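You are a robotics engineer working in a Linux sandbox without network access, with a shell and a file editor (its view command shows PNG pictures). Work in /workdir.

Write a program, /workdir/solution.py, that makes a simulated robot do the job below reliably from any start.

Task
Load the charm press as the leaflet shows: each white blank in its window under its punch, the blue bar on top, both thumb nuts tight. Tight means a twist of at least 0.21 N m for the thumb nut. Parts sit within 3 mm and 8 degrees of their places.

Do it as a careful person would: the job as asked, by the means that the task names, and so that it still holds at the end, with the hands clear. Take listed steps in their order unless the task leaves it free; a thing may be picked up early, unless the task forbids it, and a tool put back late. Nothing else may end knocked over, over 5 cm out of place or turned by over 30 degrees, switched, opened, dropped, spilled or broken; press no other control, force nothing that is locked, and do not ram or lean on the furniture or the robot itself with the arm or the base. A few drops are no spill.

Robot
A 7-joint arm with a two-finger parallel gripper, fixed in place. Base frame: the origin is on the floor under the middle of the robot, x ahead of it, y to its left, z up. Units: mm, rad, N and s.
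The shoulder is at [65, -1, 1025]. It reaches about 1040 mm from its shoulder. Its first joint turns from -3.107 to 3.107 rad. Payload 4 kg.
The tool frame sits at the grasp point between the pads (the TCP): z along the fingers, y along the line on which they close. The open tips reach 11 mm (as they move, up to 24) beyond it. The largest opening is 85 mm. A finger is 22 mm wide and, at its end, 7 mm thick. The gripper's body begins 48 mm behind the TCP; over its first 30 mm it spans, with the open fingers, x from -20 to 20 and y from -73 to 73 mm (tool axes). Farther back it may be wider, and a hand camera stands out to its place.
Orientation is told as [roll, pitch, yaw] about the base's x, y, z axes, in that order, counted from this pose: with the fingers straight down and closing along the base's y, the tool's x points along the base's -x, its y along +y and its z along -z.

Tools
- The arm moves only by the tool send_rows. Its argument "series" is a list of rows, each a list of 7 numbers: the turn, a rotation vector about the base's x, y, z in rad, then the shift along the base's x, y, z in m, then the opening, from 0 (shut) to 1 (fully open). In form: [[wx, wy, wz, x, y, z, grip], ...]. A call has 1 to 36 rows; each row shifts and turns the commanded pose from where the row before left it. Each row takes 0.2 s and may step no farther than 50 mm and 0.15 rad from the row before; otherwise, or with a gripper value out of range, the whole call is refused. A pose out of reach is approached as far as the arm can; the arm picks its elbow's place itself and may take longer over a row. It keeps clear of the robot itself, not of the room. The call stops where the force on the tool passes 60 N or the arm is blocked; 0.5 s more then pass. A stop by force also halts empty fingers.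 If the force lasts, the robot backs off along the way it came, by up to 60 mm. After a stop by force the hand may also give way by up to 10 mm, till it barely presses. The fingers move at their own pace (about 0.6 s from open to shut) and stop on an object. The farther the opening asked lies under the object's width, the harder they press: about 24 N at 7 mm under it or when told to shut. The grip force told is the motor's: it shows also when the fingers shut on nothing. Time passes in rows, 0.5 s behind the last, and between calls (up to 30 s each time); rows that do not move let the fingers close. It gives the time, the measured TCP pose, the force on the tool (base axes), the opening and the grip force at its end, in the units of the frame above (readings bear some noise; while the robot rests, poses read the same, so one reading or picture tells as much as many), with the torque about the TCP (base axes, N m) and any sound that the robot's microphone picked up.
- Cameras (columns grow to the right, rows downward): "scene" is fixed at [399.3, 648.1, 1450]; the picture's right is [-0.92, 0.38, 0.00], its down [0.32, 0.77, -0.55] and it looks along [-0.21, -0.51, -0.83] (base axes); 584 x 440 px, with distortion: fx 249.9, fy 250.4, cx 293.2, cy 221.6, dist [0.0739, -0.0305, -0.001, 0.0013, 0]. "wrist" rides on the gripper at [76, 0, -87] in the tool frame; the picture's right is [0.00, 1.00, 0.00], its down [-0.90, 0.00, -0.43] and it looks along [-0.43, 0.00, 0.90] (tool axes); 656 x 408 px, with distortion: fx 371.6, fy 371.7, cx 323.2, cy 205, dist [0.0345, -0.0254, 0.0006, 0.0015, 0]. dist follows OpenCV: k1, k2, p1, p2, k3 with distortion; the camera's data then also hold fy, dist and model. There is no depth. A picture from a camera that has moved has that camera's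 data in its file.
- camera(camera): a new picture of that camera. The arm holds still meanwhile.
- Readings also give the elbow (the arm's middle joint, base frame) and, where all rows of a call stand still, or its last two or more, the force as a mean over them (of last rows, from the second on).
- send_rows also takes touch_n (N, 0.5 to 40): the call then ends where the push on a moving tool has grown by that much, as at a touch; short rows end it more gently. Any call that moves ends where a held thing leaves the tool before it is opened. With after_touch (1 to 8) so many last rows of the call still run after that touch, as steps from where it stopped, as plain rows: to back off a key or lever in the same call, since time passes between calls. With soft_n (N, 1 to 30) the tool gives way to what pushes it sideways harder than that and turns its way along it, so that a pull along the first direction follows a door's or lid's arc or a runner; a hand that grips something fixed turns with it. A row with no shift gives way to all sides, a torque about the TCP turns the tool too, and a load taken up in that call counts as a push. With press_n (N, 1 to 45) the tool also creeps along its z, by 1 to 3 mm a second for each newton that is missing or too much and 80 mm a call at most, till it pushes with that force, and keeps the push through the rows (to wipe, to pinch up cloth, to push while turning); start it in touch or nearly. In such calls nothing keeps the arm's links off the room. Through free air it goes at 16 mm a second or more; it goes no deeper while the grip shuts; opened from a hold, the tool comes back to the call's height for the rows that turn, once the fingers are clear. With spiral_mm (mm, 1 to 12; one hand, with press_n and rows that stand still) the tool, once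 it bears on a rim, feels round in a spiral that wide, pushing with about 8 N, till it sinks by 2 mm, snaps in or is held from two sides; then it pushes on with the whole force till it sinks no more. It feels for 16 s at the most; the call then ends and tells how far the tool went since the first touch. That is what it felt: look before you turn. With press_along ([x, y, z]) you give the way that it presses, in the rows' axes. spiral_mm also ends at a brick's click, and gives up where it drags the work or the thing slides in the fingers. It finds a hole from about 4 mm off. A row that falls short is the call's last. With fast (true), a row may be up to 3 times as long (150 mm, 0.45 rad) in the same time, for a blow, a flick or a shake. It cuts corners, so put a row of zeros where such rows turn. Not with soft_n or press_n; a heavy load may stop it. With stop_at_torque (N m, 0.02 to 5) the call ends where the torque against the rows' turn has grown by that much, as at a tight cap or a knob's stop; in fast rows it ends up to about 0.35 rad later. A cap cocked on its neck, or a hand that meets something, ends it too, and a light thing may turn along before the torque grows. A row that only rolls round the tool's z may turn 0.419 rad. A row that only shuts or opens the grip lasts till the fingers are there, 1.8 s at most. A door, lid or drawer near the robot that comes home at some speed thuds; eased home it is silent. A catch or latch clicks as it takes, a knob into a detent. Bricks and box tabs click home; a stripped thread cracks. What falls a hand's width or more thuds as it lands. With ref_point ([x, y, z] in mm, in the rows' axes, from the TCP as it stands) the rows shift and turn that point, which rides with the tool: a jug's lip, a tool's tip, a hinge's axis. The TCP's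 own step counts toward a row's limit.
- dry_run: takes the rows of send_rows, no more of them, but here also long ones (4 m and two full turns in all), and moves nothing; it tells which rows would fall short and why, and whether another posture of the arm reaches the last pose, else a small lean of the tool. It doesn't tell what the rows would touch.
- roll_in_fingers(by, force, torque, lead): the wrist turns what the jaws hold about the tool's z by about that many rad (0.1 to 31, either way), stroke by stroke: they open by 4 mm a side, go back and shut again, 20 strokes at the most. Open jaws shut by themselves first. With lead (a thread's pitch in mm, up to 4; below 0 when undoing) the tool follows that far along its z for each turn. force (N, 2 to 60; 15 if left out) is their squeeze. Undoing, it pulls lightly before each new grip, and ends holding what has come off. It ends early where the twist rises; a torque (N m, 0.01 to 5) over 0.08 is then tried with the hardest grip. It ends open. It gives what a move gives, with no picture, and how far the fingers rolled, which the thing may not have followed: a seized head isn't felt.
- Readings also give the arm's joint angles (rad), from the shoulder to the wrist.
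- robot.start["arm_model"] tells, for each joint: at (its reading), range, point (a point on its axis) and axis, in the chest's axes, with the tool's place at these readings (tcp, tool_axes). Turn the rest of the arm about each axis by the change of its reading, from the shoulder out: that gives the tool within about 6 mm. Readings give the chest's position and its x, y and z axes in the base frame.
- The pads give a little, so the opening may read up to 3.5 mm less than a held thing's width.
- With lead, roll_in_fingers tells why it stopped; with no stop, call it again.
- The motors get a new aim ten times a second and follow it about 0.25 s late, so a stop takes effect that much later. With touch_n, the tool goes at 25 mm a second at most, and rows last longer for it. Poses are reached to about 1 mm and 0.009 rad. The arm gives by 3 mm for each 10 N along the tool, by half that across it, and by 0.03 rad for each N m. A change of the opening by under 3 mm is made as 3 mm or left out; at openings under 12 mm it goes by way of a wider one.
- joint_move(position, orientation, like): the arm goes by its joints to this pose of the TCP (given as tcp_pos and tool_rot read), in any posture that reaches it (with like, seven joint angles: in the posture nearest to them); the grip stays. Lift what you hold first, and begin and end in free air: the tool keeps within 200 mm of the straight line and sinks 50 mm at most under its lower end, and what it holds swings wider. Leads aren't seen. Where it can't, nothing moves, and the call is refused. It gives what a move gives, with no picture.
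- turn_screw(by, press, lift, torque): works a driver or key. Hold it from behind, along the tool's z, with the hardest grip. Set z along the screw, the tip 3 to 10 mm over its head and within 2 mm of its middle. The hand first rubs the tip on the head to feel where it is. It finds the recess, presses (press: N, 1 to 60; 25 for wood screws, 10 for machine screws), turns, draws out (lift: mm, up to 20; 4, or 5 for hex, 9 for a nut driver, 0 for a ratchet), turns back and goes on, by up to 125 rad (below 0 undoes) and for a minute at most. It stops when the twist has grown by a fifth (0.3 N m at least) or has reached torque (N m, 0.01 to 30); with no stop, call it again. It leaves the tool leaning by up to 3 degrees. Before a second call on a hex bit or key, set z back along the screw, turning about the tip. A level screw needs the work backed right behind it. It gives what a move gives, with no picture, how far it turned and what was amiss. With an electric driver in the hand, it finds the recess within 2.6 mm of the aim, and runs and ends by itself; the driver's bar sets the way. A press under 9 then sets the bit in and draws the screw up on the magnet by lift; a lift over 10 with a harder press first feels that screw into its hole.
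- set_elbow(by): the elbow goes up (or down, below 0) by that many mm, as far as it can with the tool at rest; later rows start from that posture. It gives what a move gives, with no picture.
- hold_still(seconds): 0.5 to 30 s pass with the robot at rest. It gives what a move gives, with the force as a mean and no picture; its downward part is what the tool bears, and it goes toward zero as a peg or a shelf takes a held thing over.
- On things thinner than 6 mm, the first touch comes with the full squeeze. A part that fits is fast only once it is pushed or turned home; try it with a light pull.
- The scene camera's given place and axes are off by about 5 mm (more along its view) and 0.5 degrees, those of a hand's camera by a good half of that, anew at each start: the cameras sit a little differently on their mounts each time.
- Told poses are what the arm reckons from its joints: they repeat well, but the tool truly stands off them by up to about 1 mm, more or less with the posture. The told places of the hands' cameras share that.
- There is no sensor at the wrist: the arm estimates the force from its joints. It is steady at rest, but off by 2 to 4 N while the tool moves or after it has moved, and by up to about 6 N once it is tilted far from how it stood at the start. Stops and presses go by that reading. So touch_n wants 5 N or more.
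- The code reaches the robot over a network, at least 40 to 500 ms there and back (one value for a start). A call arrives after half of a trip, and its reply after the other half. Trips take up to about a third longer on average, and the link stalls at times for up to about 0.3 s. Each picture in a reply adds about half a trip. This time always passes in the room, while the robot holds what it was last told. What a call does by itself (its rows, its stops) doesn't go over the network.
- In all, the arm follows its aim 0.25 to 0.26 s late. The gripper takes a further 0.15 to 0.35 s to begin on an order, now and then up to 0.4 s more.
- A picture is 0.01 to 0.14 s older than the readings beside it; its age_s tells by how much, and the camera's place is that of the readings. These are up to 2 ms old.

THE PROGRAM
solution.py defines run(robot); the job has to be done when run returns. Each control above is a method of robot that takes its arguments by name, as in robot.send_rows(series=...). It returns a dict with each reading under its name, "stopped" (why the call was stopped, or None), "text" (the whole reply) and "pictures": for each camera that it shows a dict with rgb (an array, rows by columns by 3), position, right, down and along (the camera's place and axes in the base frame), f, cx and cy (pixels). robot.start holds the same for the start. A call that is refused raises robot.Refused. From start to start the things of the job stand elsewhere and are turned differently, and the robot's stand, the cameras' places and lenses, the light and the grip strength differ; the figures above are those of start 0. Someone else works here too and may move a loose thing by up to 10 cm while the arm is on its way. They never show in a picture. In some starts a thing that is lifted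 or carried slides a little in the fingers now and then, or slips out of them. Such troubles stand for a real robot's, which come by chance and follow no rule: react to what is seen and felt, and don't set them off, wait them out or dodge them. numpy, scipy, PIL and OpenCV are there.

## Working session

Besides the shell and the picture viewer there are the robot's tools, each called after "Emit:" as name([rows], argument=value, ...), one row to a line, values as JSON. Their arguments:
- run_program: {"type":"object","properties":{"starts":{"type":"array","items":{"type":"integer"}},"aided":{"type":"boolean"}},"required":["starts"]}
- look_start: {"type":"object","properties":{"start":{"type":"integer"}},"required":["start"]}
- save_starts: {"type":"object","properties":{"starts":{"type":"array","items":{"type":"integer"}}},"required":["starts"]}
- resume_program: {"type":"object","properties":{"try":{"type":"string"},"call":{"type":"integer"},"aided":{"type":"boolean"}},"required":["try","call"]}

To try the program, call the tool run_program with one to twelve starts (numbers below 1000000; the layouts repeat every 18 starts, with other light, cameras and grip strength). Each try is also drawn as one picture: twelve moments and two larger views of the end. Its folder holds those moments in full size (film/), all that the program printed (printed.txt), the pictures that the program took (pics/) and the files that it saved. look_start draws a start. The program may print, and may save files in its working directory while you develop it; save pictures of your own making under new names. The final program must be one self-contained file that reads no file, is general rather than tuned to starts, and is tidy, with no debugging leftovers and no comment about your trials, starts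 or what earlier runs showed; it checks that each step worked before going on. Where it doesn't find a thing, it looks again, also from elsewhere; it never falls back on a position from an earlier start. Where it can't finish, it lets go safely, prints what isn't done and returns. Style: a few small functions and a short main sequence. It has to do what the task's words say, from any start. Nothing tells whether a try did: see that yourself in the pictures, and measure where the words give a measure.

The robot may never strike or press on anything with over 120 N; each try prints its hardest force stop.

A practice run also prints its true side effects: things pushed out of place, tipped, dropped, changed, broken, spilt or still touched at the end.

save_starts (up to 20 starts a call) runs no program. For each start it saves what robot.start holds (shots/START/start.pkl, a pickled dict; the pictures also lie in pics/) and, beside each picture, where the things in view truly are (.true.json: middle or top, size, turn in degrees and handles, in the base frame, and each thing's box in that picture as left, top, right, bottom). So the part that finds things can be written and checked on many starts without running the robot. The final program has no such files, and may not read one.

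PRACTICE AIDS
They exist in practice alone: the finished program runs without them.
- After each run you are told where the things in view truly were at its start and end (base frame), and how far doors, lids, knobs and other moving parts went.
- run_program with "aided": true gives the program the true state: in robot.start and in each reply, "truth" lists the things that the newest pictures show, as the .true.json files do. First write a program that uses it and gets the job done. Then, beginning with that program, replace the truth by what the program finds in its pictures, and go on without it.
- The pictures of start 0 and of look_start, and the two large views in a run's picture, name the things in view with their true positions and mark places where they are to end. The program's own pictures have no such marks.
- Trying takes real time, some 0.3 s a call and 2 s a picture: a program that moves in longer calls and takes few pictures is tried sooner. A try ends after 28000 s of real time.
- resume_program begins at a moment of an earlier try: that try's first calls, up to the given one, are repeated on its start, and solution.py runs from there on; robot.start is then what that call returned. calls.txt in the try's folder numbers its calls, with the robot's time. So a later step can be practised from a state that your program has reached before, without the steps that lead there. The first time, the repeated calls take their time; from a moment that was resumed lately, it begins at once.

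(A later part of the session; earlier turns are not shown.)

Emit:
run_program(starts=[18,19,21,22,23,24,25,26,27,28,29,31])

```text
start 18: the program ran to its end; ended at 436 s after 282 calls; force stops 0; side effects: none; picture: runs/011_start18/film.png
truly, at the start (base frame, mm): anvil pad middle [576.0, 518.0, 741.0], turned 170.0 degrees; die plate middle [719.0, 295.0, 742.0], turned 98.0 degrees; heart blank middle [453.0, 486.0, 739.0], turned -124.0 degrees; heart punch middle [574.0, -103.0, 746.0], turned 42.0 degrees; bear blank middle [438.0, 194.0, 739.0], turned -77.0 degrees; bear punch middle [592.0, 10.0, 746.0], turned -51.0 degrees; star blank middle [617.0, 353.0, 739.0], turned -57.0 degrees; star punch middle [460.0, 76.0, 746.0], turned -176.0 degrees; clamp bar middle [665.0, -38.0, 741.0], turned -86.0 degrees; thumb nut middle [482.0, -37.0, 742.0], turned -138.0 degrees; thumb nut middle [544.0, 139.0, 742.0], turned -104.0 degrees
truly, at the end (base frame, mm): anvil pad middle [613.0, 201.0, 753.0], turned 90.0 degrees; die plate middle [613.0, 200.0, 766.0], turned -90.0 degrees; heart punch middle [613.0, 252.0, 779.0], turned -90.0 degrees; bear punch middle [614.0, 201.0, 779.0], turned -90.0 degrees; star punch middle [614.0, 148.0, 779.0], turned -162.0 degrees; clamp bar middle [613.0, 200.0, 796.0], turned -90.0 degrees; thumb nut middle [613.0, 289.0, 816.0], turned -81.0 degrees; thumb nut middle [613.0, 111.0, 816.0], turned -100.0 degrees; leaflet middle [935.0, 175.0, 868.0], turned -90.0 degrees; party hat middle [608.0, 635.0, 753.0], turned -90.0 degrees; bear ear middle [503.0, 635.0, 745.0], turned -90.0 degrees; bear ear middle [503.0, 700.0, 745.0], turned -90.0 degrees
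Trying again: the fingers missed the die plate.

start 19: the program ran to its end; ended at 443 s after 276 calls; force stops 0; side effects: none; picture: runs/011_start19/film.png
truly, at the start (base frame, mm): anvil pad middle [708.0, 279.0, 741.0], turned -97.0 degrees; die plate middle [788.0, 79.0, 742.0], turned -66.0 degrees; heart blank middle [529.0, 14.0, 739.0], turned -125.0 degrees; heart punch middle [804.0, -69.0, 746.0], turned -178.0 degrees; bear blank middle [520.0, 274.0, 739.0], turned -3.0 degrees; bear punch middle [531.0, -82.0, 746.0], turned 166.0 degrees; star blank middle [589.0, 102.0, 739.0], turned -59.0 degrees; star punch middle [544.0, -190.0, 746.0], turned 166.0 degrees; clamp bar middle [760.0, -191.0, 741.0], turned -163.0 degrees; thumb nut middle [635.0, -275.0, 742.0], turned -98.0 degrees; thumb nut middle [594.0, 0.0, 742.0], turned 100.0 degrees
truly, at the end (base frame, mm): anvil pad middle [664.0, 50.0, 753.0], turned -90.0 degrees; die plate middle [663.0, 50.0, 766.0], turned -90.0 degrees; heart blank middle [663.0, 101.0, 763.0], turned -90.0 degrees; heart punch middle [663.0, 102.0, 779.0], turned -91.0 degrees; bear punch middle [664.0, 50.0, 779.0], turned -87.0 degrees; star punch middle [666.0, 0.0, 779.0], turned -90.0 degrees; clamp bar middle [663.0, 50.0, 796.0], turned -90.0 degrees; thumb nut middle [663.0, 139.0, 816.0], turned -38.0 degrees; thumb nut middle [663.0, -39.0, 816.0], turned 102.0 degrees; leaflet middle [995.0, 8.0, 868.0], turned -86.0 degrees; party hat middle [658.0, 485.0, 753.0], turned -90.0 degrees; bear ear middle [553.0, 485.0, 745.0], turned -90.0 degrees; bear ear middle [553.0, 550.0, 745.0], turned -90.0 degrees

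start 21: the program ran to its end; ended at 451 s after 287 calls; force stops 0; side effects: none; picture: runs/011_start21/film.png
truly, at the start (base frame, mm): anvil pad middle [530.0, 437.0, 741.0], turned 49.0 degrees; die plate middle [695.0, 256.0, 742.0], turned -81.0 degrees; heart blank middle [461.0, 205.0, 739.0], turned -146.0 degrees; heart punch middle [573.0, -84.0, 746.0], turned 113.0 degrees; bear blank middle [539.0, 192.0, 739.0], turned -45.0 degrees; bear punch middle [523.0, 40.0, 746.0], turned -135.0 degrees; star blank middle [536.0, 272.0, 739.0], turned -102.0 degrees; star punch middle [505.0, 123.0, 746.0], turned 100.0 degrees; clamp bar middle [745.0, 15.0, 741.0], turned -90.0 degrees; thumb nut middle [572.0, -236.0, 742.0], turned -177.0 degrees; thumb nut middle [585.0, -145.0, 742.0], turned 78.0 degrees
truly, at the end (base frame, mm): anvil pad middle [612.0, 149.0, 753.0], turned 90.0 degrees; die plate middle [613.0, 150.0, 766.0], turned -90.0 degrees; heart punch middle [613.0, 202.0, 779.0], turned -90.0 degrees; bear punch middle [615.0, 151.0, 779.0], turned -90.0 degrees; star punch middle [613.0, 98.0, 779.0], turned 126.0 degrees; clamp bar middle [613.0, 150.0, 796.0], turned -90.0 degrees; thumb nut middle [613.0, 239.0, 816.0], turned -119.0 degrees; thumb nut middle [613.0, 61.0, 816.0], turned 101.0 degrees; leaflet middle [916.0, 207.0, 868.0], turned -98.0 degrees; party hat middle [608.0, 585.0, 753.0], turned -90.0 degrees; bear ear middle [503.0, 585.0, 745.0], turned -90.0 degrees; bear ear middle [503.0, 650.0, 745.0], turned -90.0 degrees
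Trying again: the fingers missed the anvil pad.

start 22: the program ran to its end; ended at 302 s after 145 calls; force stops 0; side effects: none; picture: runs/011_start22/film.png
truly, at the start (base frame, mm): anvil pad middle [600.0, 346.0, 741.0], turned 12.0 degrees; die plate middle [792.0, 241.0, 742.0], turned -84.0 degrees; heart blank middle [523.0, 429.0, 739.0], turned 108.0 degrees; heart punch middle [755.0, 89.0, 746.0], turned -62.0 degrees; bear blank middle [581.0, 145.0, 739.0], turned -137.0 degrees; bear punch middle [543.0, -321.0, 746.0], turned -153.0 degrees; star blank middle [503.0, 170.0, 739.0], turned -87.0 degrees; star punch middle [496.0, -146.0, 746.0], turned 17.0 degrees; clamp bar middle [702.0, -104.0, 741.0], turned 169.0 degrees; thumb nut middle [559.0, -141.0, 742.0], turned -84.0 degrees; thumb nut middle [654.0, -227.0, 742.0], turned -119.0 degrees
truly, at the end (base frame, mm): anvil pad middle [664.0, 103.0, 756.0], turned 90.0 degrees; die plate middle [763.0, 303.0, 742.0], turned -84.0 degrees; heart blank middle [523.0, 429.0, 739.0], turned 108.0 degrees; heart punch middle [755.0, 89.0, 746.0], turned -62.0 degrees; bear blank middle [581.0, 145.0, 739.0], turned -137.0 degrees; bear punch middle [543.0, -321.0, 746.0], turned -153.0 degrees; star blank middle [503.0, 170.0, 739.0], turned -87.0 degrees; star punch middle [496.0, -146.0, 746.0], turned 17.0 degrees; clamp bar middle [702.0, -104.0, 741.0], turned 169.0 degrees; thumb nut middle [559.0, -141.0, 742.0], turned -84.0 degrees; thumb nut middle [654.0, -227.0, 742.0], turned -119.0 degrees; leaflet middle [996.0, 93.0, 868.0], turned -101.0 degrees; party hat middle [658.0, 535.0, 753.0], turned -90.0 degrees; bear ear middle [553.0, 535.0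, 745.0], turned -90.0 degrees; bear head middle [673.0, 645.0, 761.0], turned -90.0 degrees; bear ear middle [553.0, 600.0, 745.0], turned -90.0 degrees
Trying again: the die plate sits askew in the fingers.
Trying again: the die plate sits askew in the fingers.
Trying again: the die plate sits askew in the fingers.
Trying again: the fingers missed the die plate.
Trying again: the die plate sits askew in the fingers.
Trying again: the die plate sits askew in the fingers.
Traceback (most recent call last):
  File "solution.py", line 983, in run
    try: _run(LOG)
         ~~~~^^^^^
  File "solution.py", line 923, in run
    install(bench, name, seat)
    ~~~~~~~^^^^^^^^^^^^^^^^^^^
  File "solution.py", line 916, in install
    raise Trouble(f"the {name} could not be put in")
<run_path>.Trouble: the die plate could not be put in

start 23: the program ran to its end; ended at 466 s after 284 calls; force stops 0; side effects: none; picture: runs/011_start23/film.png
truly, at the start (base frame, mm): anvil pad middle [656.0, 360.0, 741.0], turned 124.0 degrees; die plate middle [738.0, 162.0, 742.0], turned 89.0 degrees; heart blank middle [548.0, 484.0, 739.0], turned -71.0 degrees; heart punch middle [546.0, -120.0, 746.0], turned -74.0 degrees; bear blank middle [514.0, 335.0, 739.0], turned 179.0 degrees; bear punch middle [542.0, -262.0, 746.0], turned -1.0 degrees; star blank middle [533.0, 251.0, 739.0], turned -91.0 degrees; star punch middle [645.0, -89.0, 746.0], turned -129.0 degrees; clamp bar middle [548.0, 66.0, 741.0], turned -59.0 degrees; thumb nut middle [773.0, 2.0, 742.0], turned 163.0 degrees; thumb nut middle [738.0, -157.0, 742.0], turned 25.0 degrees
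truly, at the end (base frame, mm): anvil pad middle [663.0, 100.0, 753.0], turned -90.0 degrees; die plate middle [664.0, 100.0, 766.0], turned -90.0 degrees; heart punch middle [663.0, 151.0, 779.0], turned -90.0 degrees; bear punch middle [665.0, 100.0, 779.0], turned -90.0 degrees; star punch middle [666.0, 49.0, 779.0], turned -90.0 degrees; clamp bar middle [663.0, 100.0, 796.0], turned -90.0 degrees; thumb nut middle [663.0, 11.0, 816.0], turned 123.0 degrees; thumb nut middle [663.0, 189.0, 816.0], turned 62.0 degrees; leaflet middle [979.0, 75.0, 868.0], turned -85.0 degrees; party hat middle [658.0, 535.0, 753.0], turned -90.0 degrees; bear ear middle [553.0, 535.0, 745.0], turned -90.0 degrees; bear ear middle [553.0, 600.0, 745.0], turned -90.0 degrees
Trying again: the fingers missed the heart blank.

start 24: the program ran to its end; ended at 473 s after 301 calls; force stops 0; side effects: none; picture: runs/011_start24/film.png
truly, at the start (base frame, mm): anvil pad middle [617.0, 506.0, 741.0], turned -119.0 degrees; die plate middle [628.0, 300.0, 742.0], turned -83.0 degrees; heart blank middle [442.0, 464.0, 739.0], turned 94.0 degrees; heart punch middle [469.0, 19.0, 746.0], turned 72.0 degrees; bear blank middle [344.0, 438.0, 739.0], turned -7.0 degrees; bear punch middle [420.0, 242.0, 746.0], turned -94.0 degrees; star blank middle [522.0, 407.0, 739.0], turned -96.0 degrees; star punch middle [385.0, 143.0, 746.0], turned -106.0 degrees; clamp bar middle [614.0, -13.0, 741.0], turned -91.0 degrees; thumb nut middle [359.0, 254.0, 742.0], turned 0.0 degrees; thumb nut middle [430.0, -136.0, 742.0], turned 145.0 degrees; leaflet middle [822.0, 208.0, 868.0], turned -85.0 degrees
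truly, at the end (base frame, mm): anvil pad middle [513.0, 251.0, 753.0], turned -90.0 degrees; die plate middle [513.0, 250.0, 766.0], turned -90.0 degrees; heart punch middle [513.0, 301.0, 779.0], turned -89.0 degrees; bear punch middle [515.0, 251.0, 779.0], turned -90.0 degrees; star punch middle [516.0, 199.0, 779.0], turned -91.0 degrees; clamp bar middle [513.0, 250.0, 796.0], turned -90.0 degrees; thumb nut middle [513.0, 339.0, 816.0], turned -14.0 degrees; thumb nut middle [513.0, 161.0, 816.0], turned -180.0 degrees; leaflet middle [822.0, 208.0, 868.0], turned -85.0 degrees; party hat middle [508.0, 685.0, 753.0], turned -90.0 degrees; bear ear middle [403.0, 685.0, 745.0], turned -90.0 degrees; bear ear middle [403.0, 750.0, 745.0], turned -90.0 degrees
Trying again: the anvil pad does not go in.
Trying again: the part slipped out of the fingers.

start 25: the program ran to its end; ended at 406 s after 266 calls; force stops 0; side effects: none; picture: runs/011_start25/film.png
truly, at the start (base frame, mm): anvil pad middle [506.0, 387.0, 741.0], turned 89.0 degrees; die plate middle [632.0, 412.0, 742.0], turned 98.0 degrees; heart blank middle [448.0, 548.0, 739.0], turned 111.0 degrees; heart punch middle [530.0, -107.0, 746.0], turned -109.0 degrees; bear blank middle [395.0, 254.0, 739.0], turned -129.0 degrees; bear punch middle [450.0, 175.0, 746.0], turned -116.0 degrees; star blank middle [474.0, 245.0, 739.0], turned -78.0 degrees; star punch middle [644.0, -144.0, 746.0], turned 145.0 degrees; clamp bar middle [702.0, 171.0, 741.0], turned -90.0 degrees; thumb nut middle [415.0, 31.0, 742.0], turned -20.0 degrees; thumb nut middle [632.0, -26.0, 742.0], turned -124.0 degrees
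truly, at the end (base frame, mm): anvil pad middle [563.0, 199.0, 753.0], turned 90.0 degrees; die plate middle [563.0, 200.0, 766.0], turned -90.0 degrees; heart punch middle [562.0, 251.0, 779.0], turned -90.0 degrees; bear punch middle [564.0, 199.0, 779.0], turned -87.0 degrees; star punch middle [564.0, 147.0, 779.0], turned -162.0 degrees; clamp bar middle [563.0, 200.0, 796.0], turned -90.0 degrees; thumb nut middle [563.0, 111.0, 816.0], turned -9.0 degrees; thumb nut middle [563.0, 289.0, 816.0], turned -93.0 degrees; leaflet middle [866.0, 150.0, 868.0], turned -94.0 degrees; party hat middle [558.0, 635.0, 753.0], turned -90.0 degrees; bear ear middle [453.0, 635.0, 745.0], turned -90.0 degrees; bear ear middle [453.0, 700.0, 745.0], turned -90.0 degrees

start 26: the program ran to its end; ended at 459 s after 274 calls; force stops 0; side effects: none; picture: runs/011_start26/film.png
truly, at the start (base frame, mm): anvil pad middle [553.0, 391.0, 741.0], turned 152.0 degrees; die plate middle [550.0, 285.0, 742.0], turned 176.0 degrees; heart blank middle [353.0, 367.0, 739.0], turned -100.0 degrees; heart punch middle [442.0, -47.0, 746.0], turned 152.0 degrees; bear blank middle [362.0, 296.0, 739.0], turned -103.0 degrees; bear punch middle [390.0, 115.0, 746.0], turned -147.0 degrees; star blank middle [447.0, 214.0, 739.0], turned -90.0 degrees; star punch middle [347.0, -56.0, 746.0], turned -59.0 degrees; clamp bar middle [554.0, -223.0, 741.0], turned -100.0 degrees; thumb nut middle [480.0, -196.0, 742.0], turned 163.0 degrees; thumb nut middle [424.0, -184.0, 742.0], turned -116.0 degrees
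truly, at the end (base frame, mm): anvil pad middle [513.0, 99.0, 753.0], turned 90.0 degrees; die plate middle [514.0, 100.0, 766.0], turned -90.0 degrees; heart punch middle [513.0, 151.0, 779.0], turned -91.0 degrees; bear punch middle [515.0, 100.0, 779.0], turned -90.0 degrees; star punch middle [515.0, 50.0, 779.0], turned -19.0 degrees; clamp bar middle [513.0, 100.0, 796.0], turned -90.0 degrees; thumb nut middle [513.0, 189.0, 816.0], turned -150.0 degrees; thumb nut middle [513.0, 11.0, 816.0], turned -102.0 degrees; leaflet middle [835.0, 138.0, 868.0], turned -94.0 degrees; party hat middle [508.0, 535.0, 753.0], turned -90.0 degrees; bear ear middle [403.0, 535.0, 745.0], turned -90.0 degrees; bear ear middle [403.0, 600.0, 745.0], turned -90.0 degrees
Trying again: the fingers missed the anvil pad.

start 27: the program ran to its end; ended at 486 s after 311 calls; force stops 0; side effects: none; picture: runs/011_start27/film.png
truly, at the start (base frame, mm): anvil pad middle [631.0, 396.0, 741.0], turned -4.0 degrees; die plate middle [797.0, 255.0, 742.0], turned -89.0 degrees; heart blank middle [592.0, 103.0, 739.0], turned 10.0 degrees; heart punch middle [623.0, -69.0, 746.0], turned -40.0 degrees; bear blank middle [599.0, 511.0, 739.0], turned 180.0 degrees; bear punch middle [567.0, -151.0, 746.0], turned -174.0 degrees; star blank middle [522.0, 271.0, 739.0], turned -90.0 degrees; star punch middle [532.0, 21.0, 746.0], turned 18.0 degrees; clamp bar middle [738.0, 11.0, 741.0], turned 63.0 degrees; thumb nut middle [509.0, -118.0, 742.0], turned -169.0 degrees; thumb nut middle [547.0, -223.0, 742.0], turned 113.0 degrees
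truly, at the end (base frame, mm): anvil pad middle [663.0, 149.0, 753.0], turned 91.0 degrees; die plate middle [663.0, 149.0, 766.0], turned -90.0 degrees; heart punch middle [663.0, 200.0, 779.0], turned -91.0 degrees; bear punch middle [665.0, 149.0, 779.0], turned -90.0 degrees; star punch middle [662.0, 99.0, 779.0], turned 54.0 degrees; clamp bar middle [663.0, 150.0, 796.0], turned -90.0 degrees; thumb nut middle [663.0, 61.0, 816.0], turned -138.0 degrees; thumb nut middle [663.0, 239.0, 816.0], turned 156.0 degrees; leaflet middle [947.0, 280.0, 868.0], turned -88.0 degrees; party hat middle [658.0, 585.0, 753.0], turned -90.0 degrees; bear ear middle [553.0, 585.0, 745.0], turned -90.0 degrees
Trying again: the die plate sits askew in the fingers.
Trying again: the die plate sits askew in the fingers.

start 28: the program ran to its end; ended at 381 s after 262 calls; force stops 0; side effects: none; picture: runs/011_start28/film.png
truly, at the start (base frame, mm): anvil pad middle [496.0, 464.0, 741.0], turned 80.0 degrees; die plate middle [627.0, 352.0, 742.0], turned 86.0 degrees; heart blank middle [368.0, 430.0, 739.0], turned -136.0 degrees; heart punch middle [446.0, 147.0, 746.0], turned -67.0 degrees; bear blank middle [340.0, 244.0, 739.0], turned 71.0 degrees; bear punch middle [366.0, 80.0, 746.0], turned -16.0 degrees; star blank middle [459.0, 311.0, 739.0], turned -109.0 degrees; star punch middle [424.0, -7.0, 746.0], turned 176.0 degrees; clamp bar middle [597.0, 28.0, 741.0], turned -112.0 degrees; thumb nut middle [634.0, -121.0, 742.0], turned -154.0 degrees; thumb nut middle [503.0, -55.0, 742.0], turned -102.0 degrees; bear ear middle [403.0, 585.0, 745.0], turned -90.0 degrees
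truly, at the end (base frame, mm): anvil pad middle [513.0, 150.0, 753.0], turned 90.0 degrees; die plate middle [513.0, 150.0, 766.0], turned -90.0 degrees; heart punch middle [513.0, 201.0, 779.0], turned -91.0 degrees; bear punch middle [515.0, 149.0, 779.0], turned -90.0 degrees; star punch middle [515.0, 97.0, 779.0], turned -163.0 degrees; clamp bar middle [513.0, 150.0, 796.0], turned -90.0 degrees; thumb nut middle [513.0, 239.0, 816.0], turned -59.0 degrees; thumb nut middle [513.0, 61.0, 816.0], turned -82.0 degrees; leaflet middle [789.0, 59.0, 868.0], turned -91.0 degrees; party hat middle [508.0, 585.0, 753.0], turned -90.0 degrees; bear ear middle [403.0, 585.0, 745.0], turned -90.0 degrees; bear ear middle [403.0, 650.0, 745.0], turned -90.0 degrees

start 29: the program ran to its end; ended at 527 s after 265 calls; force stops 0; side effects: none; picture: runs/011_start29/film.png
truly, at the start (base frame, mm): anvil pad middle [619.0, 327.0, 741.0], turned -83.0 degrees; die plate middle [723.0, 250.0, 742.0], turned -84.0 degrees; heart blank middle [527.0, 416.0, 739.0], turned -29.0 degrees; heart punch middle [775.0, -105.0, 746.0], turned 170.0 degrees; bear blank middle [480.0, 346.0, 739.0], turned -153.0 degrees; bear punch middle [513.0, -115.0, 746.0], turned -146.0 degrees; star blank middle [527.0, 193.0, 739.0], turned -92.0 degrees; star punch middle [467.0, 11.0, 746.0], turned -59.0 degrees; clamp bar middle [698.0, 19.0, 741.0], turned 85.0 degrees; thumb nut middle [722.0, -222.0, 742.0], turned -150.0 degrees; thumb nut middle [692.0, -166.0, 742.0], turned -136.0 degrees
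truly, at the end (base frame, mm): anvil pad middle [614.0, 100.0, 753.0], turned -90.0 degrees; die plate middle [613.0, 100.0, 766.0], turned -90.0 degrees; heart punch middle [612.0, 151.0, 779.0], turned -91.0 degrees; bear punch middle [614.0, 100.0, 779.0], turned -88.0 degrees; star punch middle [613.0, 51.0, 779.0], turned -19.0 degrees; clamp bar middle [613.0, 100.0, 796.0], turned -90.0 degrees; thumb nut middle [613.0, 189.0, 816.0], turned -88.0 degrees; thumb nut middle [613.0, 11.0, 816.0], turned -135.0 degrees; leaflet middle [889.0, 215.0, 868.0], turned -87.0 degrees; party hat middle [608.0, 535.0, 753.0], turned -90.0 degrees; bear ear middle [503.0, 535.0, 745.0], turned -90.0 degrees; bear ear middle [503.0, 600.0, 745.0], turned -90.0 degrees

start 31: the program ran to its end; ended at 481 s after 265 calls; force stops 0; side effects: none; picture: runs/011_start31/film.png
truly, at the start (base frame, mm): anvil pad middle [499.0, 471.0, 741.0], turned 30.0 degrees; die plate middle [737.0, 314.0, 742.0], turned -89.0 degrees; heart blank middle [615.0, 452.0, 739.0], turned 3.0 degrees; heart punch middle [455.0, 256.0, 746.0], turned 7.0 degrees; bear blank middle [499.0, 199.0, 739.0], turned -12.0 degrees; bear punch middle [641.0, -137.0, 746.0], turned -87.0 degrees; star blank middle [520.0, 364.0, 739.0], turned -87.0 degrees; star punch middle [434.0, 55.0, 746.0], turned 36.0 degrees; clamp bar middle [676.0, 7.0, 741.0], turned -57.0 degrees; thumb nut middle [517.0, -29.0, 742.0], turned 133.0 degrees; thumb nut middle [693.0, 143.0, 742.0], turned -174.0 degrees
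truly, at the end (base frame, mm): anvil pad middle [614.0, 250.0, 753.0], turned 90.0 degrees; die plate middle [613.0, 250.0, 766.0], turned -90.0 degrees; heart punch middle [612.0, 301.0, 779.0], turned -90.0 degrees; bear punch middle [614.0, 250.0, 779.0], turned -93.0 degrees; star punch middle [611.0, 199.0, 779.0], turned 53.0 degrees; clamp bar middle [613.0, 249.0, 796.0], turned -90.0 degrees; thumb nut middle [613.0, 339.0, 816.0], turned 173.0 degrees; thumb nut middle [613.0, 161.0, 816.0], turned 177.0 degrees; leaflet middle [934.0, 177.0, 868.0], turned -80.0 degrees; party hat middle [608.0, 685.0, 753.0], turned -90.0 degrees; bear ear middle [503.0, 685.0, 745.0], turned -90.0 degrees
```

```bash
cd /workdir/runs; for d in 011_*; do echo "== $d"; grep -E "TROUBLE|Error|way_out" $d/log.txt | cut -c1-150; grep "# insert" $d/log.txt | awk '{printf "%s ", $6}'; echo; done
```

```text
== 011_start18
   # TROUBLE the fingers missed the die plate
1.2 -3.5 -0.6 -1.1 -0.4 -0.1 -0.9 -0.4 -0.5 -1.1 0.7 
== 011_start19
   # way_out [-29.56  12.25   0.  ]
-0.8 0.0 -0.2 -0.2 -0.4 0.1 -0.2 -0.5 -3.5 -0.4 0.4 
== 011_start21
   # TROUBLE the fingers missed the anvil pad
   # way_out [-11.31  11.31   0.  ]
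-1.7 -1.2 -0.2 -0.3 -0.2 -0.8 -0.5 -0.6 -0.7 -0.2 -2.1 
== 011_start22
   # way_out [-11.31  11.31   0.  ]
   # way_out [-11.31  11.31   0.  ]
   # TROUBLE the die plate sits askew in the fingers
   # TROUBLE the die plate sits askew in the fingers
   # TROUBLE the die plate sits askew in the fingers
   # TROUBLE the fingers missed the die plate
   # way_out [-40.   0.   0.]
   # TROUBLE the die plate sits askew in the fingers
   # TROUBLE the die plate sits askew in the fingers
   # TROUBLE the die plate could not be put in
1.4 
== 011_start23
   # way_out [24.  0.  0.]
   # TROUBLE the fingers missed the heart blank
-0.5 -0.6 -0.6 -0.4 -0.5 0.5 -0.5 -0.3 -0.7 -0.1 -0.2 
== 011_start24
   # TROUBLE the anvil pad does not go in
   # TROUBLE the part slipped out of the fingers
0.8 -0.8 -3.5 -0.1 -0.1 -0.9 -0.4 -0.1 0.4 0.5 0.7 
== 011_start25
-2.9 0.0 -0.4 -0.4 1.5 0.1 -0.4 -1.0 -0.6 0.1 0.6 
== 011_start26
   # TROUBLE the fingers missed the anvil pad
-1.7 -0.1 -0.0 -0.2 -0.3 -0.5 0.1 -0.2 -0.6 0.0 0.6 
== 011_start27
   # way_out [-22.17   9.18   0.  ]
   # TROUBLE the die plate sits askew in the fingers
   # TROUBLE the die plate sits askew in the fingers
   # way_out [-22.17  -9.18   0.  ]
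-2.3 1.3 -0.1 -0.1 -0.3 -0.1 -0.3 -0.8 -0.1 -0.6 0.3 
== 011_start28
-0.4 -3.5 -0.3 -0.6 -0.4 -0.7 -0.9 -0.7 -1.0 -0.6 1.0 
== 011_start29
-0.7 -3.5 -0.4 -0.4 -0.8 0.4 -0.5 -0.2 0.3 0.1 0.3 
== 011_start31
-3.5 0.5 -0.5 -0.3 -0.5 0.5 -0.6 -0.3 -0.4 0.4 0.2 
```

```bash
cd /workdir/runs; grep -vE "camera" 011_start22/log.txt | sed -n '14,85p' | grep -v genexpr | cut -c1-190
```

```text
21 > touch_n=6 n=14 d=[0.0, 0.0, -20.0] g=0 t 47.4 [663.9  99.3 770.3] F [-0.3  0.2  0.3] M-0.02 w 0.0 STOP row 11: TOUCH
   # find_press [663.8  98.7 734.3  -0.   -0.  -90.1] [ 0.4 -3.  13.3 -0.3  0.3 -0.2] [('anvil pad', 0.92, [602.0, 346.0]), ('thumb nut', 0.8, [655.0, -228.0]), ('star punch', 0.78, [498.0, 
22 > n=5 d=[0.0, 0.0, 102.0] g=0 t 63.9 [663.5  99.4 872.5] F [ 0.2  0.8 -2.2] M-0.18 w 0.0  
23 > n=20 d=[-32.1, 253.3, 0.0] g=85 t 68.5 [631.8 352.6 871.5] F [-0.4  0.1  1.4] M-0.07 w 85.2  
   # approach anvil pad 0.73 [601.6 345.2 734.3   0.    0.   12. ] hold [ 31.    0.   24.2   0.    0.  180. ] w 47.5 63.5 turn 3.14 lean [ 0. -0.  0.]
25 > n=4 d=[-0.6, -0.8, -81.1] g=63 t 71.4 [631.1 351.8 791. ] F [-0.3  0.9 -0.6] M-0.04 w 63.2  
26 > touch_n=8 n=9 d=[0.0, 0.0, -32.0] g=63 t 73.9 [631.2 351.5 757.9] F [ 0.  -0.1 -1.5] M-0.07 w 63.2  
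27 > n=1 d=[0.0, 0.0, 0.0] g=0 t 75.8 [631.1 351.5 759. ] F [-1.6  0.3 -1.5] M-0.15 w 48.0  
   # fit __init__ anvil pad [ 0.7 -0.4  0.  -0.  -0.  -0.3] 0.65
29 > n=2 d=[0.2, 0.3, 24.5] g=0 t 77.2 [631.8 352.1 783.4] F [ 1.4 -0.1 -0.8] M-0.07 w 48.0  
   # fit follow anvil pad [-0.1 -0.  -0.  -0.  -0.  -0. ] 0.66
31 > n=4 d=[0.0, 0.0, 89.0] g=0 t 78.9 [631.5 352.3 872.1] F [-1.1  0.3 -1.7] M-0.14 w 48.0  
32 > n=17 d=[30.9, -223.1, 0.0] g=0 t 83.0 [662.5 129.  872.1] F [-0.1  1.9 -1.7] M-0.05 w 48.0  
33 > n=4 d=[0.0, 0.0, -78.8] g=0 t 84.4 [661.5 128.7 793.6] F [ 1.  -0.7 -1. ] M0.00 w 48.0  
   # fit follow anvil pad [ 0.3  0.   0.  -0.  -0.  -0. ] 0.44
   # fit frame_in base [ 0.   0.4  0.   0.   0.  -0. ] 0.87
35 > n=2 d=[2.0, 4.6, -10.0] g=0 t 86.2 [664.5 133.5 783.2] F [-2.2  0.2 -1.9] M-0.18 w 48.0  
   # fit follow anvil pad [ 0.  0.  0. -0. -0. -0.] 0.60
   # fit frame_in base [-0.1 -0.3  0.   0.   0.  -0. ] 0.88
37 > n=2 d=[-1.1, 0.3, -0.4] g=0 t 87.5 [663.2 134.3 783.7] F [-0.1  0.5 -2.1] M-0.01 w 48.0  
38 > touch_n=9 n=10 d=[0.0, 0.0, -13.5] g=0 t 90.3 [663.6 133.7 776. ] F [-1.7  0.5  0.1] M0.07 w 48.0 STOP row 10: TOUCH
39 > press_n=12 press_along=[0, 0, -1] n=5 d=[0.0, 0.0, 0.0] g=0 t 92.0 [663.7 133.5 774.5] F [-4.8  0.  11.5] M0.06 w 48.0  
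   # insert anvil pad left 1.4 goal [ -0.1   0.1  12.    0.    0.  180. ]
41 > n=1 d=[0.0, 0.0, 0.0] g=58 t 93.7 [663.3 133.3 774.5] F [-0.9  0.2 -0.6] M-0.05 w 58.0  
42 > n=5 d=[0.0, 0.0, 98.0] g=58 t 95.3 [663.5 134.1 865.2] F [-1.3 -1.5 -2.7] M-0.02 w 58.0  
43 > n=1 d=[0.0, 0.0, 0.0] g=85 t 96.6 [663.5 133.9 864.9] F [-1.3 -1.5 -2.8] M-0.02 w 85.2  
   # fit place anvil pad [ 0.9 -0.6  0.   0.   0.   0.4] 0.48
45 > n=2 d=[0.0, 0.0, 7.5] g=85 t 97.9 [663.2 133.9 871.8] F [-0.5  0.7 -0.3] M-0.07 w 85.2  
46 > n=7 d=[114.2, 133.6, -0.4] g=85 t 100.0 [777.4 267.5 871.8] F [-0.1  1.1 -0.9] M-0.12 w 85.2  
   # way_out [-11.31  11.31   0.  ]
48 > n=3 d=[-9.4, -29.3, 0.3] g=0 t 103.4 [767.6 238.6 872. ] F [-1.8  0.4 -1.3] M-0.12 w 0.0  
49 > n=4 d=[0.9, 0.3, -89.9] g=0 t 104.8 [768.4 238.7 781.7] F [ 0.1  0.4 -0.9] M-0.04 w 0.0  
50 > touch_n=6 n=14 d=[0.1, 0.0, -20.0] g=0 t 107.7 [768.5 238.7 772.4] F [-1.3 -0.6 -1.8] M-0.02 w 0.0 STOP row 11: TOUCH
51 > press_n=10 press_along=[0, 0, -1] n=4 d=[-11.3, 11.3, 0.0] g=0 t 109.2 [762.8 247.  772.4] F [ 3.1 -2.8  8.8] M-0.03 w 0.0  
52 > n=5 d=[-0.5, -0.2, 99.8] g=0 t 110.9 [756.5 249.7 861.6] F [ 0.   0.1 -1.7] M-0.08 w 0.0  
53 > n=2 d=[0.0, 0.0, 10.7] g=85 t 112.4 [756.6 249.6 872.7] F [-0.6  0.9 -1.9] M-0.18 w 85.2  
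54 > n=36 d=[24.2, -29.9, -0.1] g=85 t 120.3 [780.7 219.7 872.6] F [-0.9  0.3 -0.5] M-0.19 w 85.2  
55 > n=3 d=[0.2, -0.2, -0.0] g=85 t 121.5 [780.6 219.1 871.9] F [-0.1  0.9 -1.5] M-0.04 w 85.2  
   # way_out [-11.31  11.31   0.  ]
57 > n=4 d=[-17.0, 25.2, 0.3] g=0 t 124.6 [763.5 244.2 872.5] F [-0.5 -0.3 -2.8] M-0.10 w 0.0  
58 > n=4 d=[0.9, 0.3, -89.9] g=0 t 126.1 [764.6 244.8 782.2] F [-1.1  1.  -0.7] M0.00 w 0.0  
59 > touch_n=6 n=14 d=[0.1, 0.0, -20.0] g=0 t 129.1 [764.8 244.8 772.5] F [-0.8 -0.1  0.8] M-0.04 w 0.0 STOP row 12: TOUCH
60 > press_n=10 press_along=[0, 0, -1] n=4 d=[-11.3, 11.3, 0.0] g=0 t 130.5 [756.5 257.1 772.3] F [1.7 0.7 7.1] M0.08 w 0.0  
61 > n=5 d=[-0.5, -0.2, 99.9] g=0 t 132.2 [753.3 255.9 862.9] F [ 0.6  1.8 -1. ] M-0.02 w 0.0  
62 > n=2 d=[-0.2, -0.1, 9.4] g=85 t 133.4 [752.4 255.6 873.1] F [-0.5  0.  -1.3] M-0.07 w 85.2  
63 > n=5 d=[23.5, -30.3, -0.1] g=85 t 135.1 [776.7 225.3 871.8] F [-0.5 -1.5 -0.5] M-0.09 w 85.2  
   # approach die plate 0.74 [780.2 259.8 734.3   0.    0.  -83.7] hold [ 32.5  -0.   23.7   1.9  -0.  180. ] w 51.4 67.4 turn 0.00 lean [ 0.03 -0.1   0.  ]
65 > n=4 d=[3.9, 2.1, -79.4] g=67 t 138.1 [780.2 227.3 793. ] F [-1.1  0.9 -1.7] M-0.07 w 67.2  
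66 > touch_n=8 n=8 d=[0.1, 0.0, -32.0] g=67 t 140.3 [780.4 227.7 760.9] F [-1.9 -0.6  0.7] M0.06 w 67.2  
67 > n=1 d=[0.0, 0.0, 0.0] g=0 t 142.1 [779.9 227.3 760.9] F [ 0.6  0.5 -1.5] M-0.07 w 52.5  
   # fit __init__ die plate [ 0.1  0.2 -0.  -0.  -0.   0.5] 0.27
69 > n=2 d=[0.6, 0.0, 24.7] g=0 t 144.3 [781.1 228.7 787.2] F [-0.8  0.5 -4.4] M-0.14 w 52.5  
   # fit follow die plate [-0.1 -0.3  0.   0.  -0.   0.2] 0.24
   # TROUBLE the die plate sits askew in the fingers
71 > n=2 d=[-0.4, -0.8, 14.7] g=0 t 146.3 [780.6 227.2 800.5] F [-0.9  1.1 -4.2] M-0.04 w 52.5  
72 > touch_n=6 n=22 d=[0.2, 0.1, -43.0] g=0 t 151.6 [780.  227.2 760.9] F [-0.9 -0.5 -2.1] M-0.11 w 52.5 STOP row 22: TOUCH
73 > n=1 d=[0.0, 0.0, 0.0] g=67 t 152.6 [780.2 227.3 761.1] F [-1.   0.9 -1.6] M-0.17 w 68.0  
74 > n=5 d=[-0.8, -0.3, 111.3] g=67 t 154.2 [779.4 226.2 872.3] F [-1.   2.1 -2.5] M-0.15 w 68.0  
75 > n=21 d=[-160.9, -38.3, 132.0] g=85 t 159.1 [ 618.3  188.7 1004.5] F [-1.3 -0.6 -1.9] M-0.06 w 84.8  
77 > n=21 d=[159.9, 39.0, -132.3] g=85 t 166.7 [778.9 227.4 873.2] F [-1.5  0.9 -0.5] M-0.21 w 84.8  
   # approach die plate 0.75 [779.7 259.6 734.3   0.    0.  -84. ] hold [ 32.5  -0.   23.7   1.9  -0.  180. ] w 51.4 67.4 turn 0.00 lean [ 0.03 -0.1   0.  ]
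79 > n=4 d=[0.9, -0.2, -81.0] g=67 t 169.5 [778.9 226.9 792.1] F [-0.1 -1.2 -1.5] M-0.02 w 68.0  
```

```bash
cd /workdir/runs; for d in 011_*; do echo "== $d $(grep find_press $d/log.txt | cut -c16-110 | sed 's/\[(.*//') n=$(grep find_press $d/log.txt | grep -o "('" | wc -l)"; awk '/# fit __init__/{n=$4" "$5} /# fit (__init__|follow)/{s[n]=s[n]" "$NF} /genexpr/{g++; if(g%10==1) s[n]=s[n]"*"} END{for(k in s) if (s[k] ~ /\*/) printf "%s:%s; ", k, s[k]; print ""}' $d/log.txt; done
```

```text
== 011_start18  [614.  200.2 735.2  -0.   -0.  -90.1] [ 3.6 -4.4  3.2  0.1  0.   0.2]  n=11
die plate: 0.45 0.45 0.30* 0.72; anvil pad: 0.64 0.65 0.45* 0.59; bear blank: 0.73 0.88 0.46* 0.94; 
== 011_start19  [663.7  48.4 736.1  -0.   -0.  -90.1] [ 1.2 -1.1 -2.9 -0.4  0.3 -0.3]  n=11
anvil pad: 0.65 0.63 0.48* 0.57; 
== 011_start21  [612.2 150.3 734.8   0.    0.  -90. ] [ 0.8 -1.8 -1.2 -0.1 -0.1  0.6]  n=11
die plate: 0.74 0.66 0.49* 0.79; anvil pad: 0.68 0.66 0.42* 0.47*; thumb nut: 0.53 0.51 0.65 0.68 0.61 0.46* 0.71 0.81; 
== 011_start22  [663.8  98.7 734.3  -0.   -0.  -90.1] [ 0.4 -3.  13.3 -0.3  0.3 -0.2]  n=11
anvil pad: 0.65 0.66 0.44* 0.60; 
== 011_start23  [662.2  99.7 735.2  -0.   -0.  -90.1] [ 0.8 -2.6 -1.8 -0.1 -0.2  0.4]  n=11
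anvil pad: 0.86 0.84 0.52* 0.54*; 
== 011_start24  [514.8 250.2 735.7  -0.   -0.  -90. ] [ 2.2 -2.3 -2.6 -0.1  0.  -0. ]  n=11
heart blank: 0.72 0.62 0.67* 0.80; star blank: 0.61 0.67 0.22* 0.81; 
== 011_start25  [562.9 200.9 734.9  -0.   -0.  -90.1] [ 0.3 -1.8  1.4 -0.2 -0.   0.1]  n=11
anvil pad: 0.60 0.61 0.46 0.43*; heart blank: 0.68 0.56 0.13* 0.37*; 
== 011_start26  [514.7 100.  735.   -0.   -0.  -90. ] [ 2.   0.1  2.9 -0.2 -0.2  0.1]  n=11
anvil pad: 0.71 0.71 0.48* 0.62; 
== 011_start27  [662.8 149.8 735.1  -0.   -0.  -90.2] [ 0.4 -1.3  2.3 -0.4 -0.4 -0.2]  n=11
anvil pad: 0.64 0.65 0.42* 0.58; 
== 011_start28  [512.8 149.6 735.   -0.   -0.  -90. ] [ 2.6 -2.6 -3.5 -0.1  0.2 -0.2]  n=11
die plate: 0.63 0.59 0.45* 0.75; 
== 011_start29  [614.   99.8 736.3  -0.   -0.  -90. ] [ 0.9 -4.6  1.7 -0.4  0.2  0. ]  n=11
die plate: 0.61 0.60 0.33* 0.69; 
== 011_start31  [613.5 249.6 734.6   0.    0.  -90. ] [ 3.8  1.7 -1.2 -0.2 -0.2 -0.1]  n=11
anvil pad: 0.63 0.62 0.52 0.44*; 
```

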